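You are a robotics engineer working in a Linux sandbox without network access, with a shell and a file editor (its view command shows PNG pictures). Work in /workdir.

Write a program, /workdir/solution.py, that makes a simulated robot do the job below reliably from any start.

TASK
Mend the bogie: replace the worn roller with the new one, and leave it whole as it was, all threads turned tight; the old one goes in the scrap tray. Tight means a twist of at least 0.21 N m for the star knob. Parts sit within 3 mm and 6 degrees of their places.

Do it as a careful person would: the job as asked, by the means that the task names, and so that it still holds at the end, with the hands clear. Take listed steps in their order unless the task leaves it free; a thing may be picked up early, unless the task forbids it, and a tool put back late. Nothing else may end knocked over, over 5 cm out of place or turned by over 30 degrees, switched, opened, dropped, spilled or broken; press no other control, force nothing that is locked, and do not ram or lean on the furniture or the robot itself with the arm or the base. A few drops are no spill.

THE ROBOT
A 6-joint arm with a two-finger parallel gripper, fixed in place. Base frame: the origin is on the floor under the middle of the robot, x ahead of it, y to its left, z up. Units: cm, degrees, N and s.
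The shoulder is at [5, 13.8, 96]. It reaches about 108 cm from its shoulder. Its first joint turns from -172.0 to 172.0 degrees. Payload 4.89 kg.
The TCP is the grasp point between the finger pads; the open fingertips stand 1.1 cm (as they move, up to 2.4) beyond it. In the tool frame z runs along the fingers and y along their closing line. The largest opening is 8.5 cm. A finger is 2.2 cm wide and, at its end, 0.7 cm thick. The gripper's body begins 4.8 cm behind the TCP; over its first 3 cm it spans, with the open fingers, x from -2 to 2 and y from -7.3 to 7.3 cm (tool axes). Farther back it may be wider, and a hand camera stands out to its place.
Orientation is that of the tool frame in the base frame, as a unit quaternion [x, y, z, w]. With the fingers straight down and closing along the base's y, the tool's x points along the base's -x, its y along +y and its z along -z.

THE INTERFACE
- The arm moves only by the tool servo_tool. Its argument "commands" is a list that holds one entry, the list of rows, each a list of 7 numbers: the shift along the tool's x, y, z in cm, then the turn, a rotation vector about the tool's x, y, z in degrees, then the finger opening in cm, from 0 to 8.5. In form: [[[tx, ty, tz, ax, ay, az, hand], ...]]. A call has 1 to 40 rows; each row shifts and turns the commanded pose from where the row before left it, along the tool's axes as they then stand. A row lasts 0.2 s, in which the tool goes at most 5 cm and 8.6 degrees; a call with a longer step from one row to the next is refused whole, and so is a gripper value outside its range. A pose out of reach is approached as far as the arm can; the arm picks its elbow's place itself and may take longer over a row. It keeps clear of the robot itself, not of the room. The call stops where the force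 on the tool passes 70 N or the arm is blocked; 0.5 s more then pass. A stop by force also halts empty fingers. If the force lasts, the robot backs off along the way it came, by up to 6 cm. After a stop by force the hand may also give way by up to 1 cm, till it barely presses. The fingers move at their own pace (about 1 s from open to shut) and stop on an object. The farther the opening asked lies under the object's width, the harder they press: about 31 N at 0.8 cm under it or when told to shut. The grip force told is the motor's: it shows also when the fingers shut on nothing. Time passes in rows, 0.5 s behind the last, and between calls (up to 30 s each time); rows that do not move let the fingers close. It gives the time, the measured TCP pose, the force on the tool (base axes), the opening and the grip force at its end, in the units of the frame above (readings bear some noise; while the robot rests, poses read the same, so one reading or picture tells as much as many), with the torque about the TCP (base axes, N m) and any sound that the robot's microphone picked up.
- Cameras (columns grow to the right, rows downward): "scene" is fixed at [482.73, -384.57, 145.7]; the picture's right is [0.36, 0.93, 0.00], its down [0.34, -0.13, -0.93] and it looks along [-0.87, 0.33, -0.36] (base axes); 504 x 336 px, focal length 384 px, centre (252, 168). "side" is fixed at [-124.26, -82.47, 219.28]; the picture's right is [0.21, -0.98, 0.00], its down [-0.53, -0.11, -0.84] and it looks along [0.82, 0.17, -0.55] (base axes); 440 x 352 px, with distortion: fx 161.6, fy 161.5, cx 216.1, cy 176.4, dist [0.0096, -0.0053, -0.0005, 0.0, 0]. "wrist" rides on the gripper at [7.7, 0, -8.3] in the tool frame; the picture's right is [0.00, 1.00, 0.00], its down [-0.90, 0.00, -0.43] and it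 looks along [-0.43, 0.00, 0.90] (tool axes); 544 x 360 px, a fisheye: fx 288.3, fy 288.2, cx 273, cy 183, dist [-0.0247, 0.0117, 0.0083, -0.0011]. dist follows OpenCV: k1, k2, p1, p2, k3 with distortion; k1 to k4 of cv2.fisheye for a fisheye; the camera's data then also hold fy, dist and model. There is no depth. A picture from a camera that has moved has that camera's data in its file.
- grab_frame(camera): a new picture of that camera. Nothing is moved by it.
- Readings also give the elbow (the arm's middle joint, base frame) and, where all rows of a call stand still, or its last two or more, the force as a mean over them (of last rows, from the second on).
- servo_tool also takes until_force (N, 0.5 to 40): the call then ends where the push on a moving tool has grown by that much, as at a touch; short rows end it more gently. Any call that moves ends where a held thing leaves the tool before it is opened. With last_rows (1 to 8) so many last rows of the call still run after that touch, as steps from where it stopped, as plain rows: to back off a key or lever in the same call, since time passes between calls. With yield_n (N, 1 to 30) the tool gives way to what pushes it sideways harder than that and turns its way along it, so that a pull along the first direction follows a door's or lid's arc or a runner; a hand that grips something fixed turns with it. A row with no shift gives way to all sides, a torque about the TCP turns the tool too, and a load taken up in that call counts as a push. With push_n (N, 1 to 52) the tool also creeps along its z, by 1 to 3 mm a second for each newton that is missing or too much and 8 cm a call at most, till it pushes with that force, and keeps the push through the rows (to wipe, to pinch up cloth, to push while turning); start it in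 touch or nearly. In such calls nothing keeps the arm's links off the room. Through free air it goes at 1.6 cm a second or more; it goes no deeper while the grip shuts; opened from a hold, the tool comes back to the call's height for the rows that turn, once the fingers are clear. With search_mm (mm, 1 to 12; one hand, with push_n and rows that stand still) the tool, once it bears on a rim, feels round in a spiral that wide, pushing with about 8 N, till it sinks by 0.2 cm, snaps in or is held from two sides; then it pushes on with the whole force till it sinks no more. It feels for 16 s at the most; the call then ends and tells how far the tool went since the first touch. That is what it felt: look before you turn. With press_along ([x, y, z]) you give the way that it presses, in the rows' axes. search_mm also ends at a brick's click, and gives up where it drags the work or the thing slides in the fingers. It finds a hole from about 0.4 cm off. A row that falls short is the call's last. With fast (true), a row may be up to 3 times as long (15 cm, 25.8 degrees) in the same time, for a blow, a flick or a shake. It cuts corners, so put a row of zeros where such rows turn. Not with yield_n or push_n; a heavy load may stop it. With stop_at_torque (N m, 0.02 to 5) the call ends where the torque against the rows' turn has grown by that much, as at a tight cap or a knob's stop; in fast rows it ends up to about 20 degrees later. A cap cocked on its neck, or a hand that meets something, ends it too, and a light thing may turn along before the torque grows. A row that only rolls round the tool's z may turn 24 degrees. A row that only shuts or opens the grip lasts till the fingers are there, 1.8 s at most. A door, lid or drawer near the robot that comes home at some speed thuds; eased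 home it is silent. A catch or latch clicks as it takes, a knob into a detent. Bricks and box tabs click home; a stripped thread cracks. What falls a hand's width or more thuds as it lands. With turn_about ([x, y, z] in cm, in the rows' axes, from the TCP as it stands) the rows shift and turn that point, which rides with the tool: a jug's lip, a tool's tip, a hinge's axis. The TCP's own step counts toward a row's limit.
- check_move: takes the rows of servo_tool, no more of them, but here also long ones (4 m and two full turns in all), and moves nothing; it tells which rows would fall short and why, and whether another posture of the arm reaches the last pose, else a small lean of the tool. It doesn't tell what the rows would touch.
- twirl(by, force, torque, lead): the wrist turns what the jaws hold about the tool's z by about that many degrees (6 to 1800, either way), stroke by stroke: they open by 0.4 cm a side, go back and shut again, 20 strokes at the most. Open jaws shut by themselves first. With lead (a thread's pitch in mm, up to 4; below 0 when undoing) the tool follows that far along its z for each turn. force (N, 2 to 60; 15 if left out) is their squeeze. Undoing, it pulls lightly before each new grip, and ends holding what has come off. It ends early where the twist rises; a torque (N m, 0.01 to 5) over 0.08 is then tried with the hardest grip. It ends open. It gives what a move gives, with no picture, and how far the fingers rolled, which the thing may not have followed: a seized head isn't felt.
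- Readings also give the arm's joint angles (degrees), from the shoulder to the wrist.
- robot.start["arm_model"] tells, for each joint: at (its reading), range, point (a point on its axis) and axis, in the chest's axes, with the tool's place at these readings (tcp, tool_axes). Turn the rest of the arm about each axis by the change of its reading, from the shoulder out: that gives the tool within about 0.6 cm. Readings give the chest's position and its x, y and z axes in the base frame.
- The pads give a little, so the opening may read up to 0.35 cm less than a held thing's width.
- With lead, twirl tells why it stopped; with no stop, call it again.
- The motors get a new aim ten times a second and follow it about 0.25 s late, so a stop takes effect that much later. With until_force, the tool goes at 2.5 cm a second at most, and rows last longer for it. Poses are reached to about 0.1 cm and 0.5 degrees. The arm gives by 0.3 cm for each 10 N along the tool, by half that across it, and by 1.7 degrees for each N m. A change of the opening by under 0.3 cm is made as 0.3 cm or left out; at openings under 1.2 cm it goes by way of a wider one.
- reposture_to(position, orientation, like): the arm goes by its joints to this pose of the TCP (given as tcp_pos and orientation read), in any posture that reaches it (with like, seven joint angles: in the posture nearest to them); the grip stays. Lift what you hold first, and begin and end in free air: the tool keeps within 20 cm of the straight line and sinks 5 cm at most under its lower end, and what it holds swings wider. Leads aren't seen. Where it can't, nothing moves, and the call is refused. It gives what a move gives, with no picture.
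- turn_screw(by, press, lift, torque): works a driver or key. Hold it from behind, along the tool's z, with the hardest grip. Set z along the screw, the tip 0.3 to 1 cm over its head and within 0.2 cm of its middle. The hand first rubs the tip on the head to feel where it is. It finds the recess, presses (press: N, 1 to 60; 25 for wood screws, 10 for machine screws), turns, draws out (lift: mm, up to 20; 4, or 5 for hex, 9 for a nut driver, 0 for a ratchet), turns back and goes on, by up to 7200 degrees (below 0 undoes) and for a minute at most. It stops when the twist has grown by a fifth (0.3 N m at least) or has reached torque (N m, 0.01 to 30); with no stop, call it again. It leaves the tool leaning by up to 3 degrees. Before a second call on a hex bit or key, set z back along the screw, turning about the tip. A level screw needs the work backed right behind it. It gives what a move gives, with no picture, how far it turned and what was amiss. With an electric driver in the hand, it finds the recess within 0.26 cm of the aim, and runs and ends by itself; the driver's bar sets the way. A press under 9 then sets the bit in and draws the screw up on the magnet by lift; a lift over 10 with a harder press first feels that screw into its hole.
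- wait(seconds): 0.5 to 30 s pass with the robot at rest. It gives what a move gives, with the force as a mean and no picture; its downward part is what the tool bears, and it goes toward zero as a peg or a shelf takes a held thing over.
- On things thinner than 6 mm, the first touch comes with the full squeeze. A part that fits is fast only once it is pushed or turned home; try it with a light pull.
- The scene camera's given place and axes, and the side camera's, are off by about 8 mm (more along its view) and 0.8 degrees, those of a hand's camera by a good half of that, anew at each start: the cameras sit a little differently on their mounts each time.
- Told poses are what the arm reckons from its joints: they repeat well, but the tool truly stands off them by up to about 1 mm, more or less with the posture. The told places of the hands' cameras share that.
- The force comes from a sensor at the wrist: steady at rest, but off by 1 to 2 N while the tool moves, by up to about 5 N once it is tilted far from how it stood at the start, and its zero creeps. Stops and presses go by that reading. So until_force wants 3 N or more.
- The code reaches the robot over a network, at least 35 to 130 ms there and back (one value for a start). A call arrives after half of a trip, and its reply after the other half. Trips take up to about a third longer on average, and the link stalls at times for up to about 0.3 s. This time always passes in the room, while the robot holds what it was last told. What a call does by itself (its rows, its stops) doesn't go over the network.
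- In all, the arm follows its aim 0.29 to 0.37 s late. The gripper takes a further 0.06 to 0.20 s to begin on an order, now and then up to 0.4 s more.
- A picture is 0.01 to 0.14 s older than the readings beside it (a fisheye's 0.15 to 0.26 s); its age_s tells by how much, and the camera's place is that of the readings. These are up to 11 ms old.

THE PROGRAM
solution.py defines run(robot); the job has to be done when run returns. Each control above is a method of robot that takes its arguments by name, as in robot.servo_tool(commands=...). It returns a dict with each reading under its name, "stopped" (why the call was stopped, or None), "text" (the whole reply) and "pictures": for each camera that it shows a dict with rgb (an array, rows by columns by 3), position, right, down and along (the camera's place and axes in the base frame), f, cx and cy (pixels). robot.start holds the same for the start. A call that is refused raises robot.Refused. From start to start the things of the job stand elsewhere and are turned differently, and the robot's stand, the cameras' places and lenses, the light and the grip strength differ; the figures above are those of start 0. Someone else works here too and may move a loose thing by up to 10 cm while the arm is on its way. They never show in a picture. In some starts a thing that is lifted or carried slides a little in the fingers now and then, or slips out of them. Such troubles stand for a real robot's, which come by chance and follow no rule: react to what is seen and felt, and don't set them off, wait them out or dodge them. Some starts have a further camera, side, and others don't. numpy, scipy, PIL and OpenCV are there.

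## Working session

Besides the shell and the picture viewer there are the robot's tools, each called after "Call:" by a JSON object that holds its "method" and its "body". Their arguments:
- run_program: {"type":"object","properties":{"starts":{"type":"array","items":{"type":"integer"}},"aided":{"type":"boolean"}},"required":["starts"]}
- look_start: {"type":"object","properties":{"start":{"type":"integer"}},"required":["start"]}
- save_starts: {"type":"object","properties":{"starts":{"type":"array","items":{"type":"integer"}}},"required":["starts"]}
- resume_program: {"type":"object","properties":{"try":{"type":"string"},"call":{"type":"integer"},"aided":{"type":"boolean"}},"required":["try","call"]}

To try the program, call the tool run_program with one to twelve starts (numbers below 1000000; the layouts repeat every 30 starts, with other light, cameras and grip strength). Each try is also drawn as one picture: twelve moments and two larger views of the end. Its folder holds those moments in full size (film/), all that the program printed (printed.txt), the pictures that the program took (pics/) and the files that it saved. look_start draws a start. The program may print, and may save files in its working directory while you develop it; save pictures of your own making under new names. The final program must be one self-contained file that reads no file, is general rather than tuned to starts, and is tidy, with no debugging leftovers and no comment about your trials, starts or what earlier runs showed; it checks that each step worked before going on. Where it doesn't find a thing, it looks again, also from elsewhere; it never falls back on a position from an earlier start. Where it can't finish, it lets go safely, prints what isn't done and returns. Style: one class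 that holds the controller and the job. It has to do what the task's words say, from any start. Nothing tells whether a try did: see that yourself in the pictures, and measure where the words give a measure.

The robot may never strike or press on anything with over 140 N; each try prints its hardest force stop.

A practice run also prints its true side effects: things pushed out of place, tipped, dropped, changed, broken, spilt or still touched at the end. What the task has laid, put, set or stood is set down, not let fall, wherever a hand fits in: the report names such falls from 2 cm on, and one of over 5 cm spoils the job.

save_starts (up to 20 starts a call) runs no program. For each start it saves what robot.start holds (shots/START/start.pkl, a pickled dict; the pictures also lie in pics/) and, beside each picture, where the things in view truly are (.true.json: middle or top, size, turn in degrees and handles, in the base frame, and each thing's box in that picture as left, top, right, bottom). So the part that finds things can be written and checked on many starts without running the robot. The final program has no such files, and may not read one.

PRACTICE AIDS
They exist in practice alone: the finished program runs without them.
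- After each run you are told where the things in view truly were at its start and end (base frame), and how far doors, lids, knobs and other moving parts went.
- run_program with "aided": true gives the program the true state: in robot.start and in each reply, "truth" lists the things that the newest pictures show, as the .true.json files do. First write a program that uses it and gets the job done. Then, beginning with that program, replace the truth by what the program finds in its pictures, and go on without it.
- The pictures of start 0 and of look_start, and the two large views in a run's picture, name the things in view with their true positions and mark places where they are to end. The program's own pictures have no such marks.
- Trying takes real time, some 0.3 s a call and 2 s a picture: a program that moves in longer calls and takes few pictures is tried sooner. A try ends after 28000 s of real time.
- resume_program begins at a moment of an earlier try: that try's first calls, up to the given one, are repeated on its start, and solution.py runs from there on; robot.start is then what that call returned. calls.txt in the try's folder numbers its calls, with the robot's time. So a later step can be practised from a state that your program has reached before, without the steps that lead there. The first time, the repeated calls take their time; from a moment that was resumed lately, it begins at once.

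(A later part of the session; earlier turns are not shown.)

Call:
{"method": "run_program", "body": {"starts": [0]}}

```text
start 0: the program crashed; ended at 24 s after 34 calls; force stops 0; side effects: none; picture: runs/016_start0/film.png
truly, at the start (base frame, cm): bogie base middle [36.3, 66.5, 78.1], turned 22.0 degrees; bronze spacer middle [32.0, 64.8, 75.7], turned 22.0 degrees; roller middle [32.0, 64.8, 77.8], turned 22.0 degrees; bronze spacer middle [40.6, 68.2, 75.7], turned 22.0 degrees; bronze spacer middle [40.6, 68.2, 79.8], turned 22.0 degrees; bridge plate middle [36.3, 66.5, 80.9], turned 22.0 degrees; worn roller middle [40.6, 68.2, 77.8], turned 22.0 degrees; scrap top [65.0, 72.2, 74.4], turned 3.0 degrees
truly, at the end (base frame, cm): bogie base middle [36.3, 66.5, 78.1], turned 22.0 degrees; roller middle [32.0, 64.8, 77.8], turned 22.0 degrees; roller middle [14.7, 64.9, 75.5], turned 76.0 degrees; bridge plate middle [36.3, 66.5, 80.9], turned 22.0 degrees; star knob middle [32.0, 64.8, 82.1], turned 22.0 degrees; star knob middle [40.6, 68.2, 82.1], turned 22.0 degrees; worn roller middle [40.6, 68.2, 77.8], turned 22.0 degrees; scrap top [65.0, 72.2, 74.4], turned 3.0 degrees
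Traceback (most recent call last):
  File "solution.py", line 973, in run
    m.go(np.array([*p[:2], 110]), m.rest_yaw(p))
    ~~~~^^^^^^^^^^^^^^^^^^^^^^^^^^^^^^^^^^^^^^^^
  File "solution.py", line 339, in go
    raise RuntimeError(f"the hand did not get where it was sent ({stopped})")
RuntimeError: the hand did not get where it was sent (None)
```

```bash
cd /workdir && cat runs/016_start0/reach.txt | head -80; cat dev/exp_reach.py; ls; ls runs | tail -30
```

```text
78.5 0 ["would fall short: row 15, 16, 17, 18, 19, 20, 21, 22 (row 15: the arm would meet the robot's body; short by 0.", "would fall short: row 15, 16, 17, 18, 19, 20, 21, 22 (row 15: the arm would meet the robot's body; short by 1."]
78.5 20 ["would fall short: row 15, 16, 17, 18, 19, 20, 21, 22 (row 15: the arm would meet the robot's body; short by 0.", "would fall short: row 15, 16, 17, 18, 19, 20, 21, 22 (row 15: the arm would meet the robot's body; short by 0."]
78.5 40 ["would fall short: row 16, 17, 18, 19, 20, 21, 22 (row 16: the arm would meet the robot's body; short by 1.3 cm", "would fall short: row 16, 17, 18, 19, 20, 21, 22 (row 16: the arm would meet the robot's body; short by 1.3 cm"]
78.5 55 ["would fall short: row 17, 18, 19, 20, 21, 22 (row 17: the arm would meet the robot's body; short by 1.9 cm and", "would fall short: row 17, 18, 19, 20, 21, 22 (row 17: the arm would meet the robot's body; short by 1.9 cm and"]
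78.5 70 ["would fall short: row 18, 19, 20, 21, 22 (row 18: the arm would meet the robot's body; short by 2.3 cm and 0.0", "would fall short: row 17, 18, 19, 20, 21, 22 (row 17: the arm would meet the robot's body; short by 0.4 cm and"]
78.5 85 ["would fall short: row 18, 19, 20, 21, 22 (row 18: the arm would meet the robot's body; short by 0.7 cm and 0.0", "would fall short: row 18, 19, 20, 21, 22 (row 18: the arm would meet the robot's body; short by 0.6 cm and 0.0"]
78.5 100 ["would fall short: row 19, 20, 21, 22 (row 19: the arm would meet the robot's body; short by 1.1 cm and 0.0 deg", "would fall short: row 19, 20, 21, 22 (row 19: the arm would meet the robot's body; short by 1.1 cm and 0.0 deg"]
78.5 120 ["would fall short: row 20, 21, 22 (row 20: the arm would meet the robot's body; short by 1.4 cm and 0.0 degrees", "would fall short: row 20, 21, 22 (row 20: the arm would meet the robot's body; short by 1.5 cm and 0.0 degrees"]

def run(robot):
    m = Mender(robot)
    for z in (78.5, 89, 98, 110):
        out = []
        for b in (0, 20, 40, 55, 70, 85, 100, 120):
            p = 58 * heading(b) + [0, 0, 0]
            m.go(np.array([*m.tcp[:2], 110]))
            m.go(np.array([*p[:2], 110]), m.rest_yaw(p))
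            res = []
            for turn in (0, 150):
                r0 = fingers_down(m.yaw + turn)
                rows = [[0, 0, 0, 0, 0, -turn, 8.5], [*r0.inv().apply([0, 0, z - 110.0]), 0, 0, 0, 8.5]] + [[*r0.inv().apply(-2 * heading(b)), 0, 0, 0, 8.5]] * 20
                o = robot.check_move(commands=[[list(map(float, r)) for r in rows]])
                res.append(o['text'][:110].replace('\n', ' '))
            print(z, b, res, file=open('reach.txt', 'a'))
data
dev
devtail.py
ev.sh
lg.sh
lib2.py
lib_explore.py
main.py
mont.py
pics
runs
shots
solution.py
start0
summ.py
zoom.py
010_start27
010_start28
010_start29
010_start34
010_start53
010_start57
011_start12
011_start4
012_start30
012_start33
012_start34
012_start42
013_start0
014_start61
014_start62
014_start65
014_start66
015_start67
015_start68
015_start69
015_start70
015_start71
015_start73
015_start74
015_start75
015_start76
015_start77
015_start78
015_start79
016_start0
```

```bash
cd /workdir && sed -n 1,480p main.py
```

```text
"""Replaces the worn roller of the bogie, guided by the wrist camera and the force sensor.

Lengths are in cm and angles in degrees. A part's place is the middle of its underside. A yaw is a
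heading over the bench; the hand's yaw is the heading along which its camera looks.
"""
import cv2
import numpy as np
from scipy import ndimage
from scipy.optimize import least_squares
from scipy.spatial.transform import Rotation as Rot

UP = np.array([0.0, 0.0, 1.0])
MAT_RGB = np.array([80, 100, 78], np.float32)
BENCH_GUESS = 74.0        # refined by touch
TRAVEL = 15.0             # height of the TCP over the bench at which a held part clears the bogie
POST_X, STUD_TOP = 4.6, 8.2
LEAD, THREAD = 0.125, 0.8           # pitch of the knobs' thread, and the length of it that is engaged
WRIST_END = 165.0         # the last joint is used from minus this to plus this
STROKE = LEAD * WRIST_END / 180     # how far a knob travels in one stroke of the wrist
TWIST_AIM, TWIST_LEAST = 0.31, 0.25
MAP_HALF, MAP_STEP = 110.0, 0.5

# Colour keys of edges: weights on (inside - outside). ANY takes any contrast.
ANY, LIGHT, DARK = (0, 0, 0), (1 / 3, 1 / 3, 1 / 3), (-1 / 3, -1 / 3, -1 / 3)
WHITE, STEEL, BRASS = (0.5, 0, 0.5), (0, 0.3, 0.7), (0.7, 0.3, -0.6)


def heading(yaw):
    return np.array([np.cos(np.radians(yaw)), np.sin(np.radians(yaw)), 0.0])


def bearing(vector):
    return np.degrees(np.arctan2(vector[1], vector[0]))


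def wrap(angle, period=360):
    return (angle + period / 2) % period - period / 2


def spin(yaw):
    return Rot.from_euler("z", yaw, degrees=True)


def fingers_down(yaw):
    return spin(yaw) * Rot.from_quat([0, 1, 0, 0])


def tip_length(gap):
    """How far the fingertips stand beyond the TCP."""
    return float(np.interp(gap, [1.5, 2.45, 3.3, 4.5, 5.5, 7, 8.5], [2.38, 2.33, 2.28, 2.12, 1.96, 1.6, 1.05]))


def box(xs, ys, zs):
    return np.array([[x, y, z] for x in xs for y in ys for z in zs], float)


def box_distance(points, place, yaw, half_size):
    """Signed distance over the bench from points to a rectangle."""
    offset = points[..., :2] - place[:2]
    beyond = np.abs(offset @ np.array([heading(yaw)[:2], heading(yaw + 90)[:2]]).T) - half_size
    return np.linalg.norm(np.maximum(beyond, 0), axis=-1) + np.minimum(beyond.max(axis=-1), 0)


def level_grid(centre, half, step):
    """Points of a level square; x grows along the columns and y along the rows."""
    ticks = step * np.arange(-round(half / step), round(half / step) + 1)
    x, y = np.meshgrid(ticks, ticks)
    return centre + np.stack([x, y, 0 * x], axis=-1)


def ring(radius, z, count, colour=ANY, wall=0, centre=(0, 0)):
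    """Edge samples round a circle: point, outward normal, colour key and wall rule.

    A sample with wall 1 counts only where its wall faces the camera, one with -1 where it faces away."""
    out = np.array([heading(angle) for angle in np.arange(count) * 360 / count])
    return np.hstack([radius * out + [*centre, z], out, np.tile([*colour, wall], (count, 1))])


def frame(length, width, z, step, colour=ANY, wall=0):
    """Edge samples round a rectangle, laid out as in ring."""
    rows = []
    for side in (-1, 1):
        rows += [[x, side * width / 2, z, 0, side, 0, *colour, wall]
                 for x in np.linspace(0.4 - length / 2, length / 2 - 0.4, int(length / step))]
        rows += [[side * length / 2, y, z, side, 0, 0, *colour, wall]
                 for y in np.linspace(0.4 - width / 2, width / 2 - 0.4, int(1.5 * width / step))]
    return np.array(rows)


def drum(radius, bottom, top, centre=(0, 0)):
    return np.vstack([ring(radius, z, 16, centre=centre)[:, :3] for z in (bottom, top)])


def hand_solids(gap):
    """Convex pieces of the gripper, in the tool frame."""
    tip, half = tip_length(gap), gap / 2
    solids = [box((-2.2, 2.2), (-4, 4), (-8, -6.6))]
    for side in (-1, 1):
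        solids.append(box((-1.2, 1.2), side * np.array([half, half + 1]), (tip + 0.1, tip - 4)))
        solids.append(np.vstack([box((-1.5, 1.5), side * np.array([half + 0.4, half + 3.2]), (tip - 4,)),
                                 box((-2, 2), side * np.array([0.8, 7]), (-7.5,))]))
    return solids


# What the things are like. bands: the shade seen between two distances from the core rectangle, at the
# height of the top. seat: height of the underside over the bench when mounted. grip: height of the
# fingertips over the underside. tilt: how far it may seem to have turned in the fingers and still be fitted.
BEARING = np.vstack([ring(0.86, 3, 32, LIGHT), ring(1.29, 3, 40, DARK), ring(1.64, 3, 48, STEEL)])
KINDS = {
    "base": dict(height=1.2, core=(10, 3.8), radius=0,
                 bands=[("white", -1.2, -0.2), ("thing", -9, -0.2), ("tinted", -9, -1.5), ("mat", 0.7, 2), ("mat", 2, 4)],
                 edges=np.vstack([frame(20, 7.6, 1.2, 1, WHITE, -1)] + [
                     ring(0.41, 1.2, 16, DARK, centre=(x, y)) for x in (-8.7, 8.7) for y in (-2.4, 2.4)])),
    "tray": dict(height=3.2, core=(8, 6), radius=0,
                 bands=[("red", -9, -0.2), ("red", -1.2, -0.2), ("mat", 0.5, 3)]),
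    "knob": dict(height=1.6, core=(0, 0), radius=1.65, width=3.3, seat=7.3, grip=0.35, tilt=6,
                 bands=[("brass", 0.5, 0.85), ("dark", 1.05, 1.4), ("mat", 2.5, 3.2)], edges=ring(0.915, 1.6, 48, BRASS)),
    "plate": dict(height=0.8, core=(7, 1.8), radius=0, width=3.6, seat=6.5, grip=0.15, tilt=2.5,
                  bands=[("grey", -9, -0.1), ("grey", -0.5, -0.1), ("mat", 0.4, 1.4)],
                  edges=np.vstack([frame(14, 3.6, 0.8, 0.5, wall=-1), frame(14, 3.6, 0, 0.5, wall=1)] + [
                      ring(0.52, 0.8, 32, centre=(x, 0)) for x in (-POST_X, POST_X)])),
    "spacer": dict(height=1.1, core=(0, 0), radius=1.2, width=2.4, seat=5.3, grip=0.17, tilt=6,
                   bands=[("brass", 0.7, 0.95), ("brass", 0.95, 1.15), ("mat", 1.4, 1.9)],
                   edges=np.vstack([ring(1.19, 1.1, 48), ring(1.19, 0, 48, wall=1), ring(0.66, 1.1, 32)])),
    "roller": dict(height=3.0, core=(0, 0), radius=2.75, width=5.5, seat=2.3, grip=0.5, tilt=3,
                   bands=[("orange", 1.9, 2.5), ("grey", 0, 1.5), ("mat", 4, 5)], edges=BEARING),
    "worn": dict(height=3.0, core=(0, 0), radius=2.75, width=5.5, seat=2.3, grip=0.5,
                 bands=[("brown", 1.9, 2.5), ("grey", 0, 1.5)], edges=BEARING),
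}
KNOB_DISCS = np.vstack([ring(0.915, 8.9, 32, BRASS, centre=(x, 0)) for x in (-POST_X, POST_X)])
STACK = [box((-7.2, 7.2), (-2, 2), (6.4, 7.4))] + [
    drum(*size, centre=(x, 0)) for x in (-POST_X, POST_X) for size in ((2.95, 2.1, 5.5), (1.85, 7.3, 9))]


def balance(rgb):
    """Scales the colours so that the green mat always looks the same."""
    rgb = rgb.astype(np.float32)
    pixels = rgb[::4, ::4].reshape(-1, 3)
    r, g, b = pixels.T
    mat = (g > 1.08 * r) & (g > 1.08 * b) & (g > 30)
    return rgb * (MAT_RGB / np.median(pixels[mat], axis=0)) if mat.sum() > 200 else rgb


def shades(rgb):
    r, g, b = np.moveaxis(rgb + 1, -1, 0)
    mat = (g > 1.12 * r) & (g > 1.12 * b) & (g > 25)
    return {"mat": mat, "thing": ~mat,
            "grey": ~mat & (b > 0.6 * r),
            "tinted": ndimage.maximum_filter(~mat & ((b < 0.6 * r) | (g < 80)), 5),
            "white": ~mat & (b > 0.75 * r) & (g > 115),
            "dark": ~mat & (b > 0.6 * r) & (r < 110),
            "red": (g < 0.58 * r) & (b > 0.66 * g) & (r > 70),
            "orange": (g < 0.86 * r) & (b < 0.82 * g) & (g > 0.4 * r) & (r > 115),
            "brass": (g < 0.97 * r) & (g > 0.5 * r) & (b < 0.66 * g) & (r > 60) | ~mat & (g > 140) & (r > b),
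            "brown": (g < 0.86 * r) & (g > 0.55 * r) & (b < 0.9 * g) & (r < 135)}


def project(view, points, mount):
    """Pixels of points in a fisheye view; mount corrects the camera's told place and axes."""
    axes = np.stack([view["right"], view["down"], view["along"]], axis=1)
    q = ((points - view["position"]) @ axes - mount[:3]) @ Rot.from_rotvec(mount[3:]).as_matrix()
    radius = np.hypot(q[..., 0], q[..., 1]) + 1e-9
    angle = np.arctan2(radius, q[..., 2])
    scale = angle * np.polyval([*view["dist"][::-1], 1], np.minimum(angle, 1.5) ** 2) / radius
    return np.stack([view["cx"] + view["f"] * scale * q[..., 0],
                     view["cy"] + view["fy"] * scale * q[..., 1]], axis=-1)


def sample(image, uv):
    uv = uv.astype(np.float32)
    return cv2.remap(image, uv[..., 0], uv[..., 1], cv2.INTER_LINEAR)


def shadow(view, solids, mount):
    """Mask of the pixels that convex solids cover, and of the picture's border."""
    mask = np.ones(view["rgb"].shape[:2], np.uint8)
    mask[5:-5, 5:-5] = 0
    for solid in solids:
        cv2.fillConvexPoly(mask, cv2.convexHull(np.round(project(view, solid, mount)).astype(np.int32)), 1)
    return mask


def visible(hidden, uv):
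    height, width = hidden.shape
    return hidden[np.clip(uv[..., 1], 0, height - 1).astype(int), np.clip(uv[..., 0], 0, width - 1).astype(int)] == 0


def match(view, edges, hidden, place, rot, mount, span):
    """Pairs the visible edge samples with edges in the picture, up to span pixels away.

    Gives the paired samples, the pixels found, their normals and the count of visible samples."""
    points, out = place + rot.apply(edges[:, :3]), rot.apply(edges[:, 3:6])
    uv = project(view, points, mount)
    tangent = project(view, points + 0.02 * np.cross(rot.apply(UP), out), mount) - uv
    normal = tangent[:, ::-1] * [1, -1] / np.linalg.norm(tangent, axis=1, keepdims=True)
    normal *= np.sign(np.sum(normal * (project(view, points + 0.02 * out, mount) - uv), axis=1))[:, None]
    seen = visible(hidden, uv) & (edges[:, 9] * np.sum(out * (view["position"] - points), axis=1) >= 0)
    edges, uv, normal = edges[seen], uv[seen], normal[seen]
    if not seen.any():
        return edges[:, :3], uv, normal, 0
    steps = np.arange(-1.5 * span - 3, 1.5 * span + 3.1, 0.5)
    lines = uv[:, None] + steps[:, None] * normal[:, None]
    sideways = normal[:, None, ::-1] * [1, -1]
    profile = sum(sample(view["rgb"], lines + k * sideways) for k in (-0.8, 0, 0.8)) / 3
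    drop = -2 * ndimage.gaussian_filter1d(profile, 1.4, axis=1, order=1, mode="nearest")
    key = edges[:, None, 6:9]
    strength = np.where(key.any(axis=2), np.maximum(np.sum(drop * key, axis=2), 0),
                        np.linalg.norm(drop, axis=2) / np.sqrt(3))
    rows = np.arange(len(uv))
    shifts = level_grid(np.zeros(3), span, 0.5).reshape(-1, 3)[:, :2]
    index = np.round((shifts @ normal.T - steps[0]) * 2).astype(int)
    merit = strength / (strength.max(axis=1, keepdims=True) + 6)
    best = index[np.argmax(merit[rows, index].mean(axis=1) - 0.002 * np.hypot(*shifts.T))]
    near = np.abs(np.arange(len(steps)) - best[:, None]) <= 4
    peak = np.clip(np.argmax(strength * near, axis=1), 1, len(steps) - 2)
    left, top, right = (strength[rows, peak + k] for k in (-1, 0, 1))
    good = (top > 3) & (top >= left) & (top >= right)
    offset = steps[peak] + 0.25 * (right - left) / np.maximum(2 * top - left - right, 1e-6)
    return edges[good, :3], (uv + offset[:, None] * normal)[good], normal[good], len(uv)


def fit(sights, place, rot, slack, mount, mount_slack=(0,) * 6, span=6):
    """Fits a thing's pose, and the camera's mount if that is given slack, to its edges.

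    sights holds (view, edge samples, hidden pixels). slack says how far the thing may shift and turn
    along its own axes. Gives place, turn, mount and the share of the visible samples that fit."""
    scale = np.concatenate([slack, mount_slack])
    free = scale > 0

    def unpack(values):
        change = np.zeros(12)
        change[free] = values * scale[free]
        return place + rot.apply(change[:3]), rot * Rot.from_rotvec(change[3:6], degrees=True), mount + change[6:]

    def misfit(values):
        at, turn, camera = unpack(values)
        return np.concatenate([np.sum((project(sight[0], at + turn.apply(local), camera) - uv) * normal, axis=1)
                               for sight, (local, uv, normal, _) in zip(sights, pairs) if len(local)])

    def cost(values):
        error = misfit(values)
        return np.concatenate([np.sign(error) * np.sqrt(np.log1p((error / soft) ** 2)), values])

    values = np.zeros(free.sum())
    for reach, soft in ((span, 3.0), (3, 1.0), (1, 0.6)):
        pairs = [match(*sight, *unpack(values), reach) for sight in sights]
        if sum(len(pair[0]) for pair in pairs) < 12:
            return place, rot, mount, 0.0
        values = least_squares(cost, values, method="lm", xtol=1e-4, ftol=1e-4).x
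    return *unpack(values), np.sum(np.abs(misfit(values)) < 1) / sum(pair[3] for pair in pairs)


class Mender:
    """The controller and the job."""

    def __init__(self, robot):
        self.robot = robot
        self.state = robot.start
        self.opening = 8.5
        self.mount = np.zeros(6)
        self.bench = BENCH_GUESS
        self.mat = None      # map of the bare bench
        self.things = {}     # name: kind, place, yaw and, for the bogie's parts, post and whether mounted
        self.held = None     # name of the part in the fingers
        self.hold = None     # how it lies there

    # ---- Readings ----

    @property
    def tcp(self):
        return np.array(self.state["tcp_pos"], float)

    @property
    def rot(self):
        return Rot.from_quat(self.state["orientation"])

    @property
    def yaw(self):
        """The hand's yaw, counted on through the range of the last joint."""
        joints = self.state["joint angles"]
        rough = joints[0] - joints[-1]
        return rough + wrap(bearing(self.rot.apply([0, 1, 0])) - 90 - rough)

    @property
    def lean(self):
        return (self.rot * fingers_down(self.yaw).inv()).as_rotvec(degrees=True)

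    def rest_yaw(self, place):
        """The yaw at which the last joint stands in the middle of its range, with the hand at place."""
        offset = place[:2] - [6, 0]
        return bearing(offset) - np.degrees(np.arcsin(13.4 / max(np.linalg.norm(offset), 20)))

    def usable_yaw(self, yaw, place):
        rest = self.rest_yaw(place)
        return rest + np.clip(wrap(yaw - rest), -WRIST_END, WRIST_END)

    def reaching_lean(self, place):
        """The outward lean of the tool that a far place calls for."""
        offset = place * [1, 1, 0] - [6, 0, 0]
        excess = np.linalg.norm(offset) - np.interp(place[2], [80, 86, 98, 110], [90.5, 89.5, 87, 81.5])
        return np.cross(offset, UP) / np.linalg.norm(offset) * np.clip(2.5 * excess, 0, 25)

    # ---- Moving ----

    def servo(self, rows, opening=None, **options):
        """Runs rows of shift and turn, after setting the fingers. Gives why it stopped, if it did."""
        if opening is not None and opening != self.opening:
            self.opening = opening
            rows = [np.zeros(6), *rows]
        commands = [[[*map(float, row), float(self.opening)] for row in rows]]
        self.state = self.robot.servo_tool(commands=commands, **options)
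        if self.held and not self.gripping(self.held):
            self.lose()
            raise RuntimeError("it slipped out of the fingers")
        return self.state["stopped"]

    def gripping(self, name):
        return self.state["gripper_force"] > 5 and -0.4 < self.state["finger_gap"] - self.kind(name)["width"] < 0.25

    def grip(self, opening):
        self.opening = opening
        self.servo([np.zeros(6)])

    def go(self, place, yaw=None, lean=None, opening=None, still=0):
        """Moves through free air."""
        first_yaw, first_lean, shift = self.yaw, self.lean, place - self.tcp
        yaw = first_yaw if yaw is None else yaw
        lean = self.reaching_lean(place) if lean is None else lean
        turning = abs(yaw - first_yaw) + np.linalg.norm(lean - first_lean)
        count = int(max(1, np.ceil(np.linalg.norm(shift) / 5), np.ceil(turning / 24)))
        rows, rot = [], self.rot
        for share in np.arange(1, count + 1) / count:
            then = (Rot.from_rotvec(first_lean + share * (lean - first_lean), degrees=True)
                    * fingers_down(first_yaw + share * (yaw - first_yaw)))
            rows.append([*rot.inv().apply(shift / count), *(rot.inv() * then).as_rotvec(degrees=True)])
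            rot = then
        stopped = self.servo(rows + [np.zeros(6)] * still, opening, fast=True)
        if np.linalg.norm(place - self.tcp) > 1.0:
            raise RuntimeError(f"the hand did not get where it was sent ({stopped})")

    def feel(self, z, step, force=5, over=None):
        """Moves straight up or down to a height, exactly over a place if one is given.

        True if it met something on the way."""
        into_tool = self.rot.inv().apply
        rows = [] if over is None else [[*into_tool((over - self.tcp) * [1, 1, 0]), 0, 0, 0]]
        count = int(np.clip(np.ceil(abs(z - self.tcp[2]) / step), 1, 38))
        rows += [[*into_tool(UP * (z - self.tcp[2]) / count), 0, 0, 0]] * count
        return bool(self.servo(rows, until_force=force))

    def twist(self, angle, step, opening=None, **options):
        """Turns about the tool's axis, following the thread; a positive angle screws in."""
        count = int(np.ceil(abs(angle) / step))
        return self.servo([[0, 0, LEAD * angle / 360 / count, 0, 0, angle / count]] * count, opening, **options)

    def rise(self):
        if self.tcp[2] < self.bench + TRAVEL - 0.5:
            self.go(np.array([*self.tcp[:2], self.bench + TRAVEL]))

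    def travel(self, place, yaw, height=TRAVEL, opening=None):
        """Brings the hand over a place, ready for a picture."""
        self.rise()
        place = np.array([*place[:2], self.bench + height])
        self.go(place, self.usable_yaw(yaw, place), opening=opening, still=2)

    # ---- Seeing ----

    def kind(self, name):
        return KINDS[self.things[name]["kind"]]

    def look(self):
        view = dict(self.robot.grab_frame(camera="wrist")["pictures"]["wrist"])
        view["rgb"] = balance(view["rgb"])
        view["hand"] = [self.tcp + self.rot.apply(solid) for solid in hand_solids(self.state["finger_gap"])]
        view["load"] = []
        if self.held:
            kind = self.kind(self.held)
            (length, width), top = kind["core"], kind["height"]
            solid = (box((-length - 0.3, length + 0.3), (-width - 0.2, width + 0.2), (-0.4, top)) if length
                     else drum(kind["radius"] + 0.2, -0.4, top))
            place, rot = self.held_pose()
            view["load"] = [place + rot.apply(solid)]
        return view

    def hidden(self, view, solids=()):
        return shadow(view, [*view["hand"], *view["load"], *solids], self.mount)

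    def shades_at(self, view, points):
        """The shades seen at points, and which of the points are in view."""
        uv = project(view, points, self.mount)
        seen = visible(self.hidden(view), uv)
        return {name: shade & seen for name, shade in shades(sample(view["rgb"], uv)).items()}, seen

    def spot(self, view, name, near, half):
        """Finds the best likeness of a thing standing on the bench. Gives score, place and yaw."""
        kind = self.kind(name)
        length, width = kind["core"]
        step = 0.4 if half > 40 or width > 3 else 0.25 if length else 0.1
        points = level_grid(np.array([*near[:2], self.bench + kind["height"]]), half + length, step)
        shade, seen = self.shades_at(view, points)
        prior = -0.001 * np.linalg.norm((points - near)[..., :2], axis=-1) * (half <= 40)
        for other, thing in self.things.items():
            if other not in (name, "tray") and self.on_bench(other) and (other == "base" or not length):
                prior[box_distance(points, thing["place"], thing["yaw"], self.kind(other)["core"]) < 1] = -1
        stencil = level_grid(np.zeros(3), np.hypot(length, width) + max(band[2] for band in kind["bands"]), step)
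        best = (0.0, near, 0.0)
        for yaw in range(0, 180, 10 if half > 40 else 5) if length else [0]:
            distance = box_distance(stencil, np.zeros(3), yaw, kind["core"])
            score = 1.0
            for colour, inner, outer in kind["bands"]:
                band = ((distance >= inner) & (distance <= outer)).astype(np.float32)
                alike, in_view = (cv2.filter2D(layer.astype(np.float32), -1, band / band.sum(),
                                               borderType=cv2.BORDER_CONSTANT) for layer in (shade[colour], seen))
                score = score * np.maximum(alike, 0) / (0.3 + 0.7 * in_view)
            score = score ** (1 / len(kind["bands"])) + prior
            at = np.unravel_index(np.argmax(score), score.shape)
            if score[at] > best[0]:
                best = (float(score[at]), points[at] - kind["height"] * UP, yaw)
        return best

    def sight(self, view, name, half=14):
        """Updates a thing's place on the bench from a view. True if it is seen there."""
        thing, kind = self.things[name], self.kind(name)
        score, place, yaw = self.spot(view, name, thing["place"], half)
        if score < 0.72:
            return False
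        yaw = thing["yaw"] + wrap(yaw - thing["yaw"], 180) if kind["core"][0] else thing["yaw"]
        if "edges" in kind:
            stack = [place + spin(yaw).apply(solid) for solid in STACK] if name == "base" else []
            place, rot, _, share = fit([(view, kind["edges"], self.hidden(view, stack))], place, spin(yaw),
                                       [1, 1, 0, 0, 0, 4 * bool(kind["core"][0])], self.mount)
            if share < 0.4:
                return False
            yaw += wrap(bearing(rot.apply([1, 0, 0])) - yaw)
        thing.update(place=place, yaw=yaw)
        return True

    def locate(self, name):
        """Finds a part on the bench from right above it, looking round if it is not where it was."""
        thing, opening = self.things[name], self.kind(name)["width"] + 1.7

        def seen_below(turn):
            self.travel(thing["place"], self.grasp_yaw(name) + turn, opening=opening)
            return self.sight(self.look(), name) and np.linalg.norm((thing["place"] - self.tcp)[:2]) < 2

        if seen_below(0):
            return True
        centre, outward = thing["place"], bearing(thing["place"])
        stations = [(centre, self.yaw, 24, 24), (centre, outward + 100, 22, 24), (centre, outward - 100, 22, 24)]
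        stations += [(radius * heading(outward + turn), outward + turn, 28, 40)
                     for radius in (60, 42) for turn in (0, -30, 30)]
        for place, yaw, height, half in stations:
            self.travel(place, yaw, height, 8.5)
            if self.sight(self.look(), name, half) and any(seen_below(turn) for turn in (0, 50, -50)):
                return True
        return False

    def track_base(self, view):
        """Refits the base, which stands loose. True if it is about where it was."""
        base = self.things["base"]
        place, rot = base["place"], spin(base["yaw"])
        hidden = self.hidden(view, [place + rot.apply(solid) for solid in STACK])
        place, rot, _, share = fit([(view, KINDS["base"]["edges"], hidden)], place, rot,
                                   [1, 1, 0, 0, 0, 3], self.mount, span=8)
        if share < 0.6:
            return False
        base.update(place=place, yaw=base["yaw"] + wrap(bearing(rot.apply([1, 0, 0])) - base["yaw"]))
        return True

    def work_yaw(self, name):
        """The hand's yaw over a part's seat: along the bogie, with the camera over one of its ends."""
        base, seat = self.things["base"], self.seat(name)
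        end = self.things[name]["post"] or (1 if abs(wrap(base["yaw"] - self.rest_yaw(seat))) > 90 else -1)
        return self.usable_yaw(base["yaw"] + 180 * (end > 0), seat)

    def hover(self, name, height, opening=None):
        """Brings the hand over a part's seat, refits the base and gives the view from there."""
        for _ in range(4):
            seat, yaw = self.seat(name), self.work_yaw(name)
            if np.linalg.norm((seat - self.tcp)[:2]) > 1 or abs(yaw - self.yaw) > 20:
```

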